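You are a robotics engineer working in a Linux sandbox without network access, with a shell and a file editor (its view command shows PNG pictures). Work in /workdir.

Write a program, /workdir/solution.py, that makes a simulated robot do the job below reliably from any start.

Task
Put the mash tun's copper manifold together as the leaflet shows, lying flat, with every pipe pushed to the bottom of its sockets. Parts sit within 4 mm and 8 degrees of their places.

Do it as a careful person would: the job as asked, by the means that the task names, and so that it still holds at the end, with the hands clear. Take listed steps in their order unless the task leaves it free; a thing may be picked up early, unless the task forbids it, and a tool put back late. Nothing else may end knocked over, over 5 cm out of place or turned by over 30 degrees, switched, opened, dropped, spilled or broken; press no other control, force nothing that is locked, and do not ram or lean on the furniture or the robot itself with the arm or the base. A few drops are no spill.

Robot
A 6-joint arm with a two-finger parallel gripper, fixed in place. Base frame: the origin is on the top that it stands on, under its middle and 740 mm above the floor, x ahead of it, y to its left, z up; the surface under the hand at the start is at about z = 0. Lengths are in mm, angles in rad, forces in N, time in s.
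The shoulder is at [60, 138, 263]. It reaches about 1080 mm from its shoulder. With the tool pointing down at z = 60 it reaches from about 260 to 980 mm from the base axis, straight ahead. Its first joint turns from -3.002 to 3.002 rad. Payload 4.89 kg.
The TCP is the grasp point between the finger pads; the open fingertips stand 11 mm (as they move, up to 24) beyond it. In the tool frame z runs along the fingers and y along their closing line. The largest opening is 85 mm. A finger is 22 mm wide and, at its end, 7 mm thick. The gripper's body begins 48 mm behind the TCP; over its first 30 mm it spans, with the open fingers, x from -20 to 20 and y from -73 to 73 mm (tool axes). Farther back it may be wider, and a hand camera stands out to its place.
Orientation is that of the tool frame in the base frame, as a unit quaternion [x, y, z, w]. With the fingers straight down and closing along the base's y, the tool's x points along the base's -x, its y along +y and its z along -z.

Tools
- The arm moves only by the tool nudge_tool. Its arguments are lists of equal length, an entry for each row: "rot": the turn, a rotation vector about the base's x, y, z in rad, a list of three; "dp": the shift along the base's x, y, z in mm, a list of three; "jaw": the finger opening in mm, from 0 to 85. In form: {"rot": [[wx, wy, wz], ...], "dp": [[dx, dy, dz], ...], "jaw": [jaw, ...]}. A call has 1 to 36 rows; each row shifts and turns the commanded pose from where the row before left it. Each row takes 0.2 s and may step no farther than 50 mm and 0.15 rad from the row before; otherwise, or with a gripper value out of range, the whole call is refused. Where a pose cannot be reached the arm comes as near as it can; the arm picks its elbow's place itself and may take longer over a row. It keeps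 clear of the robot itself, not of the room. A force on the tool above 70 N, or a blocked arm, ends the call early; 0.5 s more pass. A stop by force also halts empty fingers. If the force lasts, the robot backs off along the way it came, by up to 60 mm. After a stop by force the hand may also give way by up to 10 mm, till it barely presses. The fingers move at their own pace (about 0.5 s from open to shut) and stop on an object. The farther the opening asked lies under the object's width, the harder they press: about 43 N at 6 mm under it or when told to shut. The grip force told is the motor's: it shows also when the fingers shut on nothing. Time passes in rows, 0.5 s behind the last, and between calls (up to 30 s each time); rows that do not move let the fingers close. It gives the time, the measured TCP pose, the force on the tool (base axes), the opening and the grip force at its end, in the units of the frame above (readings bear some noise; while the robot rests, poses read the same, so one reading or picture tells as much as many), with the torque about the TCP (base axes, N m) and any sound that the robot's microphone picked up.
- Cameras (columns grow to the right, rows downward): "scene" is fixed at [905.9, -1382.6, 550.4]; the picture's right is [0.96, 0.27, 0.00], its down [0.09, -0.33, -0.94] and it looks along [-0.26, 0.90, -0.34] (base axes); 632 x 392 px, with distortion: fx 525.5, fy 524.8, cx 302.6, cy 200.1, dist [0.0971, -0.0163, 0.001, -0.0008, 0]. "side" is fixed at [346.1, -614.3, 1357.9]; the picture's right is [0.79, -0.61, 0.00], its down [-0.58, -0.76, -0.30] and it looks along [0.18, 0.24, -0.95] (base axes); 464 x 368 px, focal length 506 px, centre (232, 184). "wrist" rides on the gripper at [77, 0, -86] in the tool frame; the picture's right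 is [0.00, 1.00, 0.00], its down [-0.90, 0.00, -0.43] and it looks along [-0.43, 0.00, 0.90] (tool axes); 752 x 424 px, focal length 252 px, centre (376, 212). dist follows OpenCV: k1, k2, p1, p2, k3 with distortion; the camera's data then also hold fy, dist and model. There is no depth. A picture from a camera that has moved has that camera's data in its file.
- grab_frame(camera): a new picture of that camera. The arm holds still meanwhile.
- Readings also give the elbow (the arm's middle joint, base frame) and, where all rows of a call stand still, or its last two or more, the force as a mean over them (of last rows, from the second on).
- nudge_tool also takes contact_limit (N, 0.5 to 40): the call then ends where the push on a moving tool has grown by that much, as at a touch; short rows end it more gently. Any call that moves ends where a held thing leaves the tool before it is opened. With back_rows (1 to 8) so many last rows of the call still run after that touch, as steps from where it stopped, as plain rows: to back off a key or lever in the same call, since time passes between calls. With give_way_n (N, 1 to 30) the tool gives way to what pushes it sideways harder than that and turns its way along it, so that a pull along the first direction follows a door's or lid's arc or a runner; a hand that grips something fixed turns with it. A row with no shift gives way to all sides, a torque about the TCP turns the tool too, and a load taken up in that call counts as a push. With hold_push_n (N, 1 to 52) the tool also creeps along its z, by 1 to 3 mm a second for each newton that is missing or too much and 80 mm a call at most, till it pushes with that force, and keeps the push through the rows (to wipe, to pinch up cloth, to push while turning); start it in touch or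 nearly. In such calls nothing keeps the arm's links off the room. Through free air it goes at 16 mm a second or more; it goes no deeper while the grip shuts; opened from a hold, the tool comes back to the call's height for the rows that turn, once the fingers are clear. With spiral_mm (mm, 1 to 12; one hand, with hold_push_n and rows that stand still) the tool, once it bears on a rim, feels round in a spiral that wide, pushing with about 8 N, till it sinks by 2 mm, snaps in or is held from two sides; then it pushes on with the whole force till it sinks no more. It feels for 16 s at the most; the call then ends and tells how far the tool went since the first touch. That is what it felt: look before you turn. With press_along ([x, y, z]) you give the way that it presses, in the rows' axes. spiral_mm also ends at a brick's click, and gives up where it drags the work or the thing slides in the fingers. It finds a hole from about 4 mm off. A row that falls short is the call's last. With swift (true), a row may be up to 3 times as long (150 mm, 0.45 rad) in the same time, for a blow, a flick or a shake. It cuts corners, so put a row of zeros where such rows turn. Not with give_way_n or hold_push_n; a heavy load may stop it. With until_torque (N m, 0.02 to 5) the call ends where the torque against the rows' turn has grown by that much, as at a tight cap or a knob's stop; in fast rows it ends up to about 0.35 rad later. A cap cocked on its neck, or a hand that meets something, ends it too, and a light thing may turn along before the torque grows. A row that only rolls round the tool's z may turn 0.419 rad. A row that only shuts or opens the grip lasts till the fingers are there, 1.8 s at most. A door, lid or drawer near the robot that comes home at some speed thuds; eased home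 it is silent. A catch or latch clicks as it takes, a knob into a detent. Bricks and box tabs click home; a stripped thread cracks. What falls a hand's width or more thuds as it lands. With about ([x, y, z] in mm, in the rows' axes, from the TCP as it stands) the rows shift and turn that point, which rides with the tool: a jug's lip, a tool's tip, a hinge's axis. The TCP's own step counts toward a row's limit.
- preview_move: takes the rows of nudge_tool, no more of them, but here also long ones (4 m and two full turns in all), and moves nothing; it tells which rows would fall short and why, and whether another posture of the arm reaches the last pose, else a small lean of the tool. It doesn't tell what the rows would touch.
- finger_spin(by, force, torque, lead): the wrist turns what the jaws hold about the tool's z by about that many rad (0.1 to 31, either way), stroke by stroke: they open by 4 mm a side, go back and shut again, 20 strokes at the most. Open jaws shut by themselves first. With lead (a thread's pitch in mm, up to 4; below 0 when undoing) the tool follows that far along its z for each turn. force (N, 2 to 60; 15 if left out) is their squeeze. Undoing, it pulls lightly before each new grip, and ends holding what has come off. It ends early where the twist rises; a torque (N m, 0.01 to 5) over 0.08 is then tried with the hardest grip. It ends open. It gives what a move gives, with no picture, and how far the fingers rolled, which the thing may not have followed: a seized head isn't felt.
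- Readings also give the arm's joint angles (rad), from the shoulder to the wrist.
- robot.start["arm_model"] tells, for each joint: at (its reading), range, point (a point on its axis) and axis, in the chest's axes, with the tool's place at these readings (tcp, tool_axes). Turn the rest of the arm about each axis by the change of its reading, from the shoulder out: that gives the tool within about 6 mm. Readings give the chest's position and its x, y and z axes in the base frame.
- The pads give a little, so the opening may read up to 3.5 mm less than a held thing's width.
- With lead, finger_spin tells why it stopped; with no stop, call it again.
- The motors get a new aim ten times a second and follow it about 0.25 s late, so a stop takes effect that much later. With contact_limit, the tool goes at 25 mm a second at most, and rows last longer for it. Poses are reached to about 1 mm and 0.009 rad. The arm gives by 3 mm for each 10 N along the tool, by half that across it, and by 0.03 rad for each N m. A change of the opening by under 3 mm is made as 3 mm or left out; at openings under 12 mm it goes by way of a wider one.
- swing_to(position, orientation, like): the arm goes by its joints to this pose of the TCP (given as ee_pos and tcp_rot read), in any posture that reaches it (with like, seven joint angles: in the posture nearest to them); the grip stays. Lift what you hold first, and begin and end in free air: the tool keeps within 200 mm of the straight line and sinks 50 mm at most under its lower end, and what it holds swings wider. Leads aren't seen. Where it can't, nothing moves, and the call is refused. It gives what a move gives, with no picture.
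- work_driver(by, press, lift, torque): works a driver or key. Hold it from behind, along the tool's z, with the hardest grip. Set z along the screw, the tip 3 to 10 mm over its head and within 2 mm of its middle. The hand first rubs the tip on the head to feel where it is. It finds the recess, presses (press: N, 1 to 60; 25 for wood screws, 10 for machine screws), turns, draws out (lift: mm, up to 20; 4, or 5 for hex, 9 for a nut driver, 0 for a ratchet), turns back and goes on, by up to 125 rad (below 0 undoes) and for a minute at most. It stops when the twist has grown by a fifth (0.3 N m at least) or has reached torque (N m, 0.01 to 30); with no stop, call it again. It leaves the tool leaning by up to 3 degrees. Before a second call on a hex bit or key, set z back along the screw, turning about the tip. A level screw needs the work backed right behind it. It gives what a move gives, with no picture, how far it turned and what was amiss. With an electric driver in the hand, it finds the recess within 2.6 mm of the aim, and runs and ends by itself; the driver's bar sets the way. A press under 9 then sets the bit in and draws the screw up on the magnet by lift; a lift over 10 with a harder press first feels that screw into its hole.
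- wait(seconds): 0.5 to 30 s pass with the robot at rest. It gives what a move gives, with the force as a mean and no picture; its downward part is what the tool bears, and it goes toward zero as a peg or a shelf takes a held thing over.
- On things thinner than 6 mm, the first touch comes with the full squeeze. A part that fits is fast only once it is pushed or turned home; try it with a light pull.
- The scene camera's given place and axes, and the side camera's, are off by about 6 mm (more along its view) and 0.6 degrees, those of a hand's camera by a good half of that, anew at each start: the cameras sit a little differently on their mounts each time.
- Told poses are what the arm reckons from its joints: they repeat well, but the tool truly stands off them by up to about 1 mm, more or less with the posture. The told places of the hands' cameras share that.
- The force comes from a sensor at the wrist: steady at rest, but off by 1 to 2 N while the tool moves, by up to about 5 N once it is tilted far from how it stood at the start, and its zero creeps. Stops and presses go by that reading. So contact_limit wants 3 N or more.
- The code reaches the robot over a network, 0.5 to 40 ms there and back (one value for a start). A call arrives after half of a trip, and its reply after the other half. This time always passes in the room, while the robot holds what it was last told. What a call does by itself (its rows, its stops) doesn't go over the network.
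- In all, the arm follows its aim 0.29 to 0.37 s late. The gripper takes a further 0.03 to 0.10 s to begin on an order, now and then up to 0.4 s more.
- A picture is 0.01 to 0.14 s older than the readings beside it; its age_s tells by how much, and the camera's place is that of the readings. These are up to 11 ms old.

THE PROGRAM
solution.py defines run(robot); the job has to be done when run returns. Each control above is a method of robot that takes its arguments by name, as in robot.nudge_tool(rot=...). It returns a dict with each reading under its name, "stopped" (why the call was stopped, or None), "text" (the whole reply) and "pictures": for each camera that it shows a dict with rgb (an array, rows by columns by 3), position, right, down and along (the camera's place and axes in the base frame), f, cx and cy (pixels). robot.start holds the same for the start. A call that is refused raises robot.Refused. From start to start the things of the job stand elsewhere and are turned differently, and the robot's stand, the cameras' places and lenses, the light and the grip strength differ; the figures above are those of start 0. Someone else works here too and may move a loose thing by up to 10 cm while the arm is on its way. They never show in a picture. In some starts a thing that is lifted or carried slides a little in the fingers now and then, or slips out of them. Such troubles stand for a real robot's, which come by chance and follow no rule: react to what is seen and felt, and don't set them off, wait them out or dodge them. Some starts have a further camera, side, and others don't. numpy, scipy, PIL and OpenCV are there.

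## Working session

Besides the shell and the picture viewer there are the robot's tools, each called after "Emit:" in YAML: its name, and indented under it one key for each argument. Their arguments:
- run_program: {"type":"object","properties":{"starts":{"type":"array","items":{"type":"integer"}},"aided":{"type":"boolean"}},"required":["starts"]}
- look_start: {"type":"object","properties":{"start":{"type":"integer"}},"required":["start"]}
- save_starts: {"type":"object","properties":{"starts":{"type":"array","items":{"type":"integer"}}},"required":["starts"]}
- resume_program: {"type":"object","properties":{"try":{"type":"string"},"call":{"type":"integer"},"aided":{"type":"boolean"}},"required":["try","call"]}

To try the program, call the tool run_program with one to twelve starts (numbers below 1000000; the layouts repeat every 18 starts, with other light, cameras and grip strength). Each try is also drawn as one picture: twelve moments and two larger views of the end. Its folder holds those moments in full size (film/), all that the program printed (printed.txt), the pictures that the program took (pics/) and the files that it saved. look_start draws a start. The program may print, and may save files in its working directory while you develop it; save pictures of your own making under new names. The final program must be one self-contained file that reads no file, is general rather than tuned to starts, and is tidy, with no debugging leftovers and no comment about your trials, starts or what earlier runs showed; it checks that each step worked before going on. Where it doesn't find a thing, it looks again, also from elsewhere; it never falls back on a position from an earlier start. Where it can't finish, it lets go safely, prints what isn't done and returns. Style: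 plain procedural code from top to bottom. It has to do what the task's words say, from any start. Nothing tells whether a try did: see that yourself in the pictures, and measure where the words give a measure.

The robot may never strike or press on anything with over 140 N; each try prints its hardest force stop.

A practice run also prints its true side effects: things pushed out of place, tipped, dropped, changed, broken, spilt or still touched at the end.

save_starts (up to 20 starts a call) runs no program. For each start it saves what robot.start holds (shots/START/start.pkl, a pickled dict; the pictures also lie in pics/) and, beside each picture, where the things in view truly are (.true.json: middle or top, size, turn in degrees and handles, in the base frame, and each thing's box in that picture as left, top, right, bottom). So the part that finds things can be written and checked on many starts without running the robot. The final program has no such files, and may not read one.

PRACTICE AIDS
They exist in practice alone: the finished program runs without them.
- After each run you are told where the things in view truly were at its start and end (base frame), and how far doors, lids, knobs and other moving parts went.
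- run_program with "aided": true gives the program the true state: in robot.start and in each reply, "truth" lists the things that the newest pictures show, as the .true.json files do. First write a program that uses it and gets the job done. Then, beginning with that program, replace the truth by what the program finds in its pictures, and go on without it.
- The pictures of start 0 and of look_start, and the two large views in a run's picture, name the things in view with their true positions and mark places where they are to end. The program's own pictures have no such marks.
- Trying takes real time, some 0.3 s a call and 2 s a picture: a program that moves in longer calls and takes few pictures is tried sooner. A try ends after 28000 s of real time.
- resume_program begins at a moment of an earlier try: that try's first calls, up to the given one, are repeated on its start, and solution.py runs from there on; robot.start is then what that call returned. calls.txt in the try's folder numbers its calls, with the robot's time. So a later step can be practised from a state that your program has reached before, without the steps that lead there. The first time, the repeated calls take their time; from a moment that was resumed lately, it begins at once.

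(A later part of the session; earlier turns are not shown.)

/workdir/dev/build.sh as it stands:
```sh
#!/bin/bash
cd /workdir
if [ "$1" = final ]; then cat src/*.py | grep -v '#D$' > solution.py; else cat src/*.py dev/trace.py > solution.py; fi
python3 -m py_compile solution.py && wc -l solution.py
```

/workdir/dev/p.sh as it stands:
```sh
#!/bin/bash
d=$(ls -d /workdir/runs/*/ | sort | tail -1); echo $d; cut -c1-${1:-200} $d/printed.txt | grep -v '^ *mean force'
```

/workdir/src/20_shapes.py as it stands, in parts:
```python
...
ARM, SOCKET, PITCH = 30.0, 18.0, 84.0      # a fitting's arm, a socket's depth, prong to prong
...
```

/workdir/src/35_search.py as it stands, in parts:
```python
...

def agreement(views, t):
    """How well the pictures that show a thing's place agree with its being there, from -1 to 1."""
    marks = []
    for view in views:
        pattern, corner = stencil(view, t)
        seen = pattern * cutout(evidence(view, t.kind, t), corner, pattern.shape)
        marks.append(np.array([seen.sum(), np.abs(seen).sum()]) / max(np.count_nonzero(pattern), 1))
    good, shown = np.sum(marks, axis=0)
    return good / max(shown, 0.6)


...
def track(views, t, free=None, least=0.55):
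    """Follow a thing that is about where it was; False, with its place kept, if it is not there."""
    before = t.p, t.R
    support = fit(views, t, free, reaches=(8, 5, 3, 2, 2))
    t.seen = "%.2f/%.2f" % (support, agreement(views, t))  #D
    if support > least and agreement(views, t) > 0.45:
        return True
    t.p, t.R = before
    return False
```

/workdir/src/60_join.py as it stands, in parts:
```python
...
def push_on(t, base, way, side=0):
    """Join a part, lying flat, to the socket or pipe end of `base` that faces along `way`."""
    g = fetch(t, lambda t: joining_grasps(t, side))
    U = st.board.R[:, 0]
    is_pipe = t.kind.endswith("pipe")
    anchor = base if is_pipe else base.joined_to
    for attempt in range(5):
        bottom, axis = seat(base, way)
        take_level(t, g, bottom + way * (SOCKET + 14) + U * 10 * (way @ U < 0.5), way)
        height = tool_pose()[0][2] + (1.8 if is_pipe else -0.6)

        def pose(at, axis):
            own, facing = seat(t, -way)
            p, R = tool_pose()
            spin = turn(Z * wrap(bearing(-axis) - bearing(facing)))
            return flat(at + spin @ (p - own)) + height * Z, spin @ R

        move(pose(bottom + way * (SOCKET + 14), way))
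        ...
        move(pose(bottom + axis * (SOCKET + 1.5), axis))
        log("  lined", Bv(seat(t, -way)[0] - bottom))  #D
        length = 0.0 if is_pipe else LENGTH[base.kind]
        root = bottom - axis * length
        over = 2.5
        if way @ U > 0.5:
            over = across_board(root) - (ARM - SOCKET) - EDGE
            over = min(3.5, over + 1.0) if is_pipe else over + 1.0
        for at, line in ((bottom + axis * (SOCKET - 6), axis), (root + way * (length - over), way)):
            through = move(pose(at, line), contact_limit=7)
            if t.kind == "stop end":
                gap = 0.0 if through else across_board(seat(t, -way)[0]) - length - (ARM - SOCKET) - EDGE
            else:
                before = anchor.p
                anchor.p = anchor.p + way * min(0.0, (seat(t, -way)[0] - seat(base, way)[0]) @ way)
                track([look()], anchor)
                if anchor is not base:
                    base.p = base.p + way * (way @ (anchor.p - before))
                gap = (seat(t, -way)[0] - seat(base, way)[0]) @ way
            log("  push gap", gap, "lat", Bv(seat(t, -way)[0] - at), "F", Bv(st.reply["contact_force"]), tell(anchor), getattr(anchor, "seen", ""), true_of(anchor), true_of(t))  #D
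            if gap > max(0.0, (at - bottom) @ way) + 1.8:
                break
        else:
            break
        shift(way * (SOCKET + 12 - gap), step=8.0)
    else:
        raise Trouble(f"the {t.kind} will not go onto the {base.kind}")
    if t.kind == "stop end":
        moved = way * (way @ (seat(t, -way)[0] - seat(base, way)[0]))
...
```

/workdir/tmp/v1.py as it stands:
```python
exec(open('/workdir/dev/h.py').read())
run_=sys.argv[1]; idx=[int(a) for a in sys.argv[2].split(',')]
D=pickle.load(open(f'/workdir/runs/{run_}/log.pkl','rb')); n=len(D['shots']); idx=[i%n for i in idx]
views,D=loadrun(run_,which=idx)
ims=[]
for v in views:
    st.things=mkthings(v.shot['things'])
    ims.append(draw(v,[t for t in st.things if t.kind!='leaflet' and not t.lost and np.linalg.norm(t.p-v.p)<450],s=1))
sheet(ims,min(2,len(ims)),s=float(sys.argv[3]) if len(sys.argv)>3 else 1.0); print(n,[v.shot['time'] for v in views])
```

View /workdir/tmp/a.png

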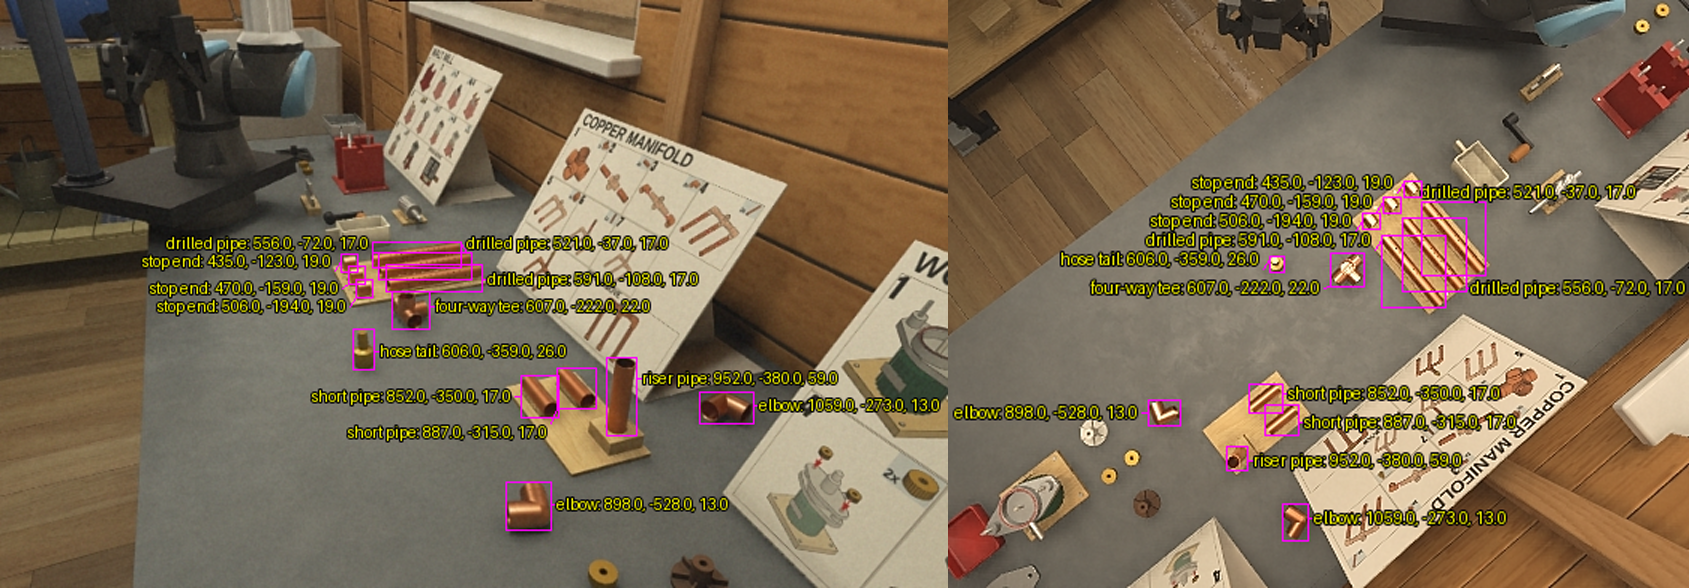

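```bash
cd /workdir && cat > dev/e.py <<'E'
def sub(f, a, b, n=1):
    f='/workdir/'+f
    s=open(f).read(); assert s.count(a)>=1, (f,a); assert n==0 or s.count(a)==1,(f,a,s.count(a)); open(f,'w').write(s.replace(a,b))
def between(f, a, b, new):
    f='/workdir/'+f
    s=open(f).read(); i=s.index(a); j=s.index(b,i+1) if b else len(s); open(f,'w').write(s[:i]+new+s[j:])
E
python3 - <<'E'
exec(open('/workdir/dev/e.py').read())
f='src/35_search.py'
sub(f,'def agreement(views, t):','def agreement(views, t, enough=0.6):')
sub(f,'max(shown, 0.6)','max(shown, enough)')
sub(f,'''(support, agreement(views, t))  #D
    if support > least and agreement(views, t) > 0.45:''','''(support, agreement(views, t, 0.1))  #D
    if support > least and agreement(views, t, 0.1) > 0.45:''')
f='src/60_join.py'
sub(f,'(1.8 if is_pipe else -0.6)','(1.8 if is_pipe else -0.2)')
sub(f,'(SOCKET - 6), axis)','(SOCKET - 7), axis)')
sub(f,'@ way) + 1.8:','@ way) + 2.4:')
E
dev/build.sh
```

```text
1233 solution.py
```

Emit:
run_program:
  starts: [3]
  aided: true

```text
start 3: the program ran to its end; ended at 396 s after 334 calls; force stops 0; side effects: none; picture: runs/018_start3/film.png
truly, at the start (base frame, mm): four-way tee middle [587.0, -218.0, 22.0], turned -27.0 degrees; drilled pipe middle [450.0, -37.0, 17.0], turned -45.0 degrees; stop end middle [364.0, -123.0, 19.0], turned -45.0 degrees; drilled pipe middle [485.0, -72.0, 17.0], turned -45.0 degrees; stop end middle [400.0, -159.0, 19.0], turned -45.0 degrees; drilled pipe middle [521.0, -108.0, 17.0], turned -45.0 degrees; stop end middle [435.0, -194.0, 19.0], turned -45.0 degrees; short pipe middle [781.0, -350.0, 17.0], turned 45.0 degrees; elbow middle [708.0, -519.0, 13.0], turned 63.0 degrees; short pipe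 middle [816.0, -315.0, 17.0], turned 45.0 degrees; elbow middle [618.0, -320.0, 13.0], turned 96.0 degrees; riser pipe middle [881.0, -380.0, 59.0], turned -45.0 degrees; hose tail middle [748.0, -449.0, 26.0], turned -153.0 degrees; leaflet middle [748.0, -54.0, 133.0], turned -44.0 degrees; grist tray middle [309.0, -9.0, 20.0], turned -45.0 degrees
truly, at the end (base frame, mm): four-way tee middle [527.0, -165.0, 22.0], turned 45.0 degrees; drilled pipe middle [646.0, -165.0, 13.0], turned -135.0 degrees; stop end middle [696.0, -216.0, 13.0], turned 45.0 degrees; drilled pipe middle [526.0, -284.0, 13.0], turned 45.0 degrees; stop end middle [577.0, -335.0, 13.0], turned 45.0 degrees; drilled pipe middle [586.0, -224.0, 13.0], turned 45.0 degrees; stop end middle [637.0, -276.0, 13.0], turned 45.0 degrees; short pipe middle [491.0, -189.0, 13.0], turned -45.0 degrees; elbow middle [581.0, -111.0, 13.0], turned -45.0 degrees; short pipe middle [551.0, -129.0, 13.0], turned -45.0 degrees; elbow middle [473.0, -219.0, 13.0], turned 44.0 degrees; riser pipe middle [521.0, -159.0, 78.0], turned 0.0 degrees; hose tail middle [521.0, -159.0, 138.0], turned -138.0 degrees; leaflet middle [748.0, -54.0, 133.0], turned -44.0 degrees; grist tray middle [309.0, -9.0, 20.0], turned -45.0 degrees
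e drill[183.6 -37.2  11.8]179.6 0.91/0.93 true[183.9 -36.8  12. ] y89 t91
296.0   lined [20.2 -0.7  1.3]
297.0   push gap 0.00 lat [ 1.1 -0.3  1.3] F [ 1.6 -0.2  0.9] tee[ 92.6 -36.   13. ]89.3 0.88/0.91 true[ 87.  -35.7  13.5] y88 t0 true[268.1 -37.6  13. ] y90 t90
298.4   push gap 0.00 lat [1.2 0.1 1.3] F [ 3.8 -0.3 -0.2] tee[ 92.6 -36.   13. ]89.3 0.88/0.91 true[ 86.3 -35.3  13.5] y90 t0 true[251.1 -36.2  13. ] y90 t90
305.4 see stop [   0.5 -120.3   19. ]88.5 0.98/0.95 true[   0.7 -120.8   19. ] y-0 t90 lean 0 cost -1.9
319.6   hold 0.98/0.62 [-0.1 -0.2  0. ] [-0.  0.  0.]
320.5   hold 1.00/0.61 [ 0. -0.  0.] [-0.   0.   0.1]
320.5 base drill[ 178.2 -120.7   11.8]-179.7 0.88/0.94 true[ 178.9 -121.    12. ] y90 t91
322.2   lined [18.8 -0.2  1.2]
323.2   push gap 0.00 lat [0.2 0.1 1.6] F [-0.3 -0.8  0.4] elbow[  86.1 -119.8   13. ]88.3 0.80/0.89 true[  86.1 -120.1   13. ] y89 t0 true[ 262.4 -119.6   13. ] y91 t90
324.3   push gap 0.00 lat [0.6 0.2 1. ] F [ 1.7 -0.8  0.2] elbow[  86.1 -119.8   13. ]88.3 0.80/0.89 true[  86.1 -120.1   13. ] y89 t0 true[ 250.3 -120.3   13. ] y90 t90
331.3 see stop [ -49.7 -120.4   19. ]89.6 0.96/0.94 true[ -50.2 -120.8   19. ] y-0 t90 lean 0 cost -2.8
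346.0   hold 0.95/0.56 [0.2 0.1 0. ] [-0.  0.  0.]
346.9   hold 1.00/0.55 [-0.   0.1 -0. ] [-0.   0.   0.1]
346.9 base drill[181.9  47.7  11.8]-0.3 0.91/0.92 true[181.9  47.3  12. ] y-91 t89
348.6   lined [20.  -0.5  1.9]
349.6   push gap 0.00 lat [0.4 0.6 1.9] F [ 1.4 -0.8  3.1] elbow[92.1 48.  13. ]-0.1 0.76/0.86 true[86.4 49.5 13. ] y-0 t0 true[266.  48.  13.] y90 t90
350.9   push gap 0.00 lat [0.9 0.  1.1] F [ 0.8 -0.8  3. ] elbow[92.1 48.  13. ]-0.1 0.76/0.86 true[86.4 49.5 13. ] y-0 t0 true[250.5  48.   13. ] y90 t90
357.5 see riser[496.4  62.7  58.5]45.0 0.85/0.80 true[497.2  62.7  59. ] y-0 t0 lean 0 cost 0.1
365.7   hold 0.99/0.52 [-1.7 -0.2  0.8] [0.1 0.7 0. ]
365.7 base tee[ 86.8 -36.1  13. ]90.1 0.81/0.78 true[ 86.3 -35.3  13.5] y90 t0 top [ 86.8 -36.1  25. ]
370.4 STOP stopped in row 1: the force on the tool chang
370.4   lowered gap -1.02 F [-0.1 -0.5  1.2] riser[ 87.  -35.9  76.5]62.0
376.6 see hose [450.8 -80.3  26. ]45.0 0.90/0.55 true[451.9 -80.1  26. ] y-108 t0 lean 0 cost 0.1
385.3   hold 0.00/0.15 [ 0.  0. -0.] [ 0. -0. -0.]
385.3 base riser[ 86.  -36.2  77.5]27.9 1.00/0.59 true[ 86.3 -35.3  78. ] y45 t0 top [ 85.  -36.7 130. ]
390.2 STOP stopped in row 1: the force on the tool chang
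390.2   lowered gap -0.29 F [-0.8 -0.7  1.7] hose [ 86.8 -35.6 137.7]6.4
```

```bash
cd /workdir; dev/p.sh 230 | tr -s ' ' | grep -v ' hold \|lined\| see \| base ' | cut -c1-170 | head -20
```

```text
/workdir/runs/018_start3/
 21.1 survey [ 1.4 2.5 -4.9] [-0.5 0.4 -0.4] leafl[174.8 103.6 0. ]1.1 leafl[819.2 123.3 0. ]-0.4 leafl[-514.4 123.1 0. ]-0.3 tee[172.2 -22.7 13. ]18.3 elbow[ 467.2 -168.
 39.5 STOP stopped in row 1: the force on the tool chang
 42.0 tee tee[ 93. -36.9 13. ]91.0 0.71/0.93 true[ 93.4 -36.9 13.5] y91 t0
 62.9 push gap 11.42 lat [-0.2 0.2 -0.6] F [-0.4 -0.7 0.6] tee[ 93.9 -36.4 13. ]91.2 0.68/0.90 true[ 93.4 -36.9 13.5] y91 t0 true[ 94.8 -89.1 13. ] y-0 t90
 64.1 push gap 0.95 lat [-0.3 -0. -0.1] F [-0.8 -0.6 0.7] tee[ 93.7 -33.5 13. ]89.9 0.70/0.93 true[ 94.1 -33.2 13.5] y90 t0 true[ 94.1 -75.6 13. ] y-1 t90
 88.1 push gap 11.81 lat [-0.4 0.4 0.1] F [-0.3 -0.6 0.7] tee[ 93.6 -34.6 13. ]89.6 0.85/0.95 true[ 94.1 -34.6 13.5] y90 t0 true[94.2 19.1 13. ] y1 t90
 89.3 push gap 0.53 lat [ 0.2 0. -0.1] F [-0.9 0.1 0.5] tee[ 94.1 -37.2 13. ]90.8 0.82/0.94 true[ 94.8 -36.8 13.5] y90 t0 true[94.9 5.7 13. ] y1 t90
113.8 push gap 11.07 lat [-0.3 0.8 1.3] F [-0.4 -0.9 1. ] tee[ 95.4 -36.3 13. ]89.7 0.90/0.93 true[ 94.8 -36.8 13.5] y90 t0 true[ 95.5 -132.2 13. ] y90 t0
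115.0 push gap -0.36 lat [0.2 0.2 1.5] F [-0.1 -1.7 -0.2] tee[ 95.6 -34.9 13. ]89.9 0.79/0.91 true[ 94.8 -35.3 13.5] y90 t0 true[ 95.5 -119.5 13. ] y90 t0
143.2 push gap 11.75 lat [ 0.2 -0.3 1.1] F [-0.2 1.1 3.5] tee[ 95. -35.9 13. ]90.8 0.83/0.93 true[ 94.8 -35.3 13.5] y90 t0 true[94.9 60.8 13. ] y-0 t0
144.4 push gap 0.48 lat [0.3 0.5 1.3] F [-0.7 1.6 3.5] tee[ 95.2 -37.4 13. ]90.1 0.84/0.92 true[ 94.8 -36.8 13.5] y90 t0 true[95.6 47.4 13. ] y-0 t0
169.8 push gap 11.17 lat [ 0.3 -0.2 -0.2] F [ 0.5 -0.9 1.1] tee[ 95. -36.8 13. ]90.6 0.69/0.89 true[ 94.8 -36.8 13.5] y90 t0 true[198.8 -36.1 13. ] y90 t90
171.1 push gap -0.57 lat [ 0.6 0.1 -0.2] F [ 1.6 -0.8 0.2] tee[ 92.6 -36. 13. ]89.3 0.88/0.91 true[ 92.7 -36. 13.5] y90 t0 true[184.6 -36.1 13. ] y90 t90
195.8 push gap 15.14 lat [ 0.5 -0.6 -0.5] F [ 0.3 -0.7 -0.1] elbow[ 92.1 -120.4 13. ]89.5 0.93/0.93 true[ 92.8 -121.1 13. ] y91 t0 true[ 199.4 -117.4 12. ] y93 t90
206.9 push gap 13.62 lat [ 0.1 -0.4 0.1] F [-0.5 -0.1 -0.5] elbow[ 89.9 -120.5 13. ]89.5 0.82/0.92 true[ 90.4 -120.1 13. ] y89 t0 true[ 195.9 -121. 13. ] y90 t90
217.9 push gap 14.31 lat [ 0.2 -0.2 -0.3] F [ 0.9 -0.6 0.5] elbow[ 87.6 -120.1 13. ]88.3 0.80/0.91 true[ 87.4 -119.9 13. ] y88 t0 true[ 194.5 -122.4 12. ] y89 t90
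228.7 push gap 10.87 lat [ 0. 0.3 -0.1] F [ 0.1 -0.8 -0.9] elbow[ 87.6 -119.9 13. ]88.3 0.81/0.90 true[ 87.4 -119.9 13. ] y88 t0 true[ 190.9 -123.1 13. ] y88 t90
229.9 push gap -0.43 lat [ 0.7 -0.3 0.4] F [ 1.9 -0.6 0.8] elbow[ 86.1 -119.8 13. ]88.3 0.80/0.89 true[ 85.8 -119.7 13. ] y87 t0 true[ 178.2 -120.3 13. ] y90 t90
254.5 push gap 13.37 lat [ 0.1 -0.1 -0.1] F [ 0.2 -0.1 0. ] elbow[92.8 48.7 13. ]-3.5 0.78/0.89 true[93.2 49.3 13. ] y-3 t0 true[198.8 43.1 12. ] y-93 t90
```

View /workdir/runs/018_start3/film.png

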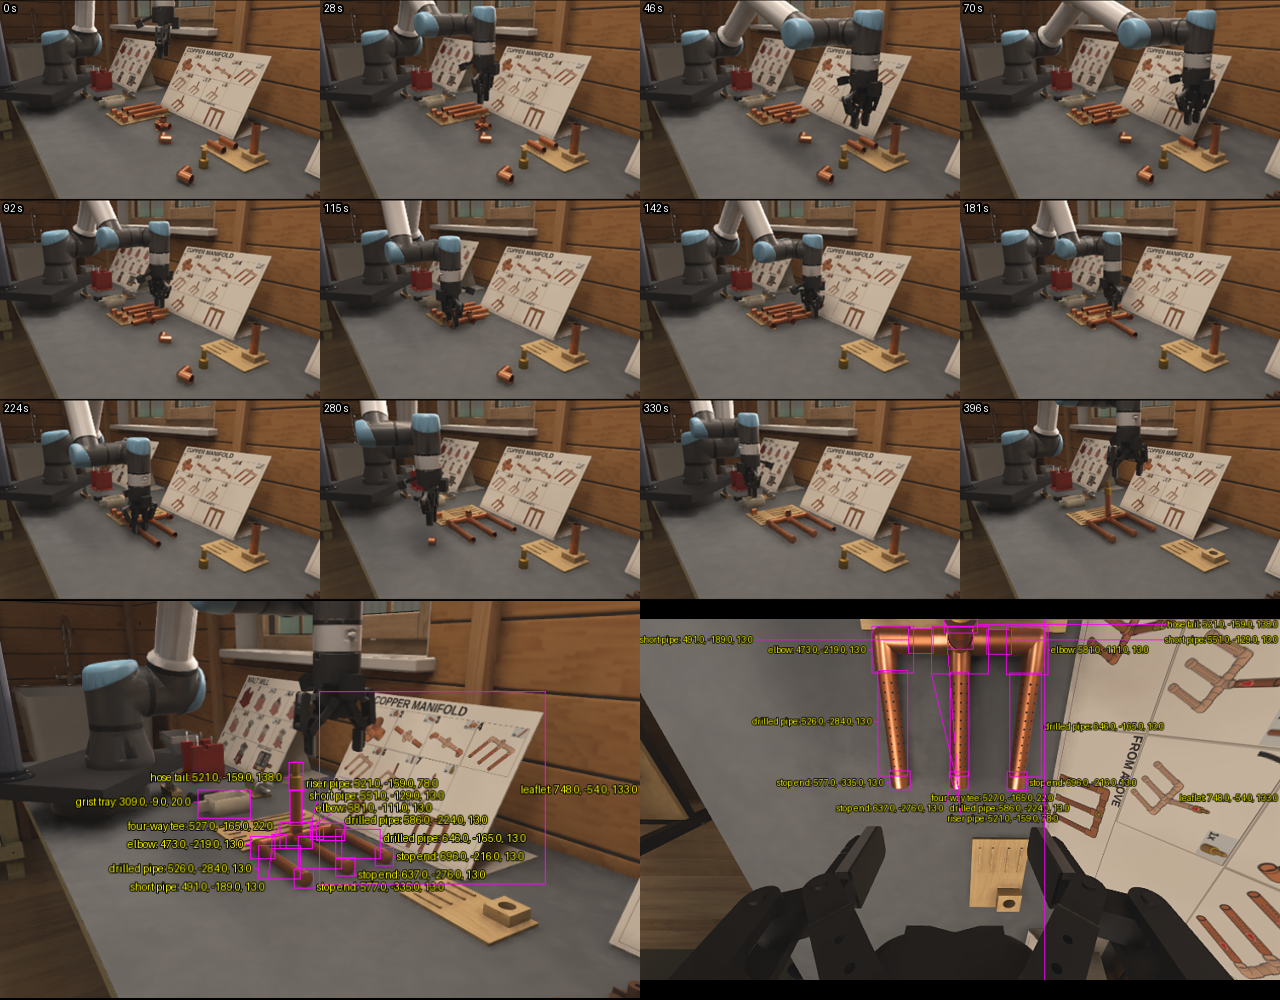

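```bash
cd /workdir && python3 tmp/v1.py 018_start3 -5,-4,-3,-2 1.0; dev/p.sh 230 | tr -s ' ' | grep -A12 '^ *185\|^ *19[0-9]\.' | grep 'hold\|base\|lined' | cut -c1-150 | head -14
```

```text
69 [357.5, 365.7, 376.6, 385.3]
192.2 hold 0.96/0.89 [-0.1 0.5 -0. ] [-0. -0. -0.3]
193.0 hold 0.96/0.88 [-0.3 -0.2 0. ] [0. 0. 0.]
193.0 base elbow[ 95.8 -120.8 13. ]92.3 0.80/0.92 true[ 95.8 -121.2 13. ] y92 t0
194.8 lined [20.1 0.3 -0.1]
203.4 hold 0.95/0.88 [0.1 0. 0. ] [-0. 0. 0.4]
204.2 hold 0.96/0.88 [-0.2 -0.1 -0. ] [-0. 0. 0.1]
204.2 base elbow[ 92.4 -120.4 13. ]89.8 0.82/0.94 true[ 92.8 -121.1 13. ] y91 t0
206.0 lined [19.8 -0.3 0.1]
214.3 hold 0.91/0.88 [ 0.1 -0.3 0. ] [-0. 0. 0.7]
215.2 hold 0.94/0.89 [-0.1 0.1 -0. ] [-0. -0. 0.1]
215.2 base elbow[ 90.7 -120.1 13. ]89.3 0.81/0.90 true[ 90.4 -120.1 13. ] y89 t0
216.9 lined [19.4 -0.3 0.1]
225.1 hold 0.93/0.89 [ 0.3 -0.1 0. ] [-0. 0. 0.5]
225.9 hold 0.90/0.90 [-0. -0.4 0. ] [-0. 0. 0.]
```

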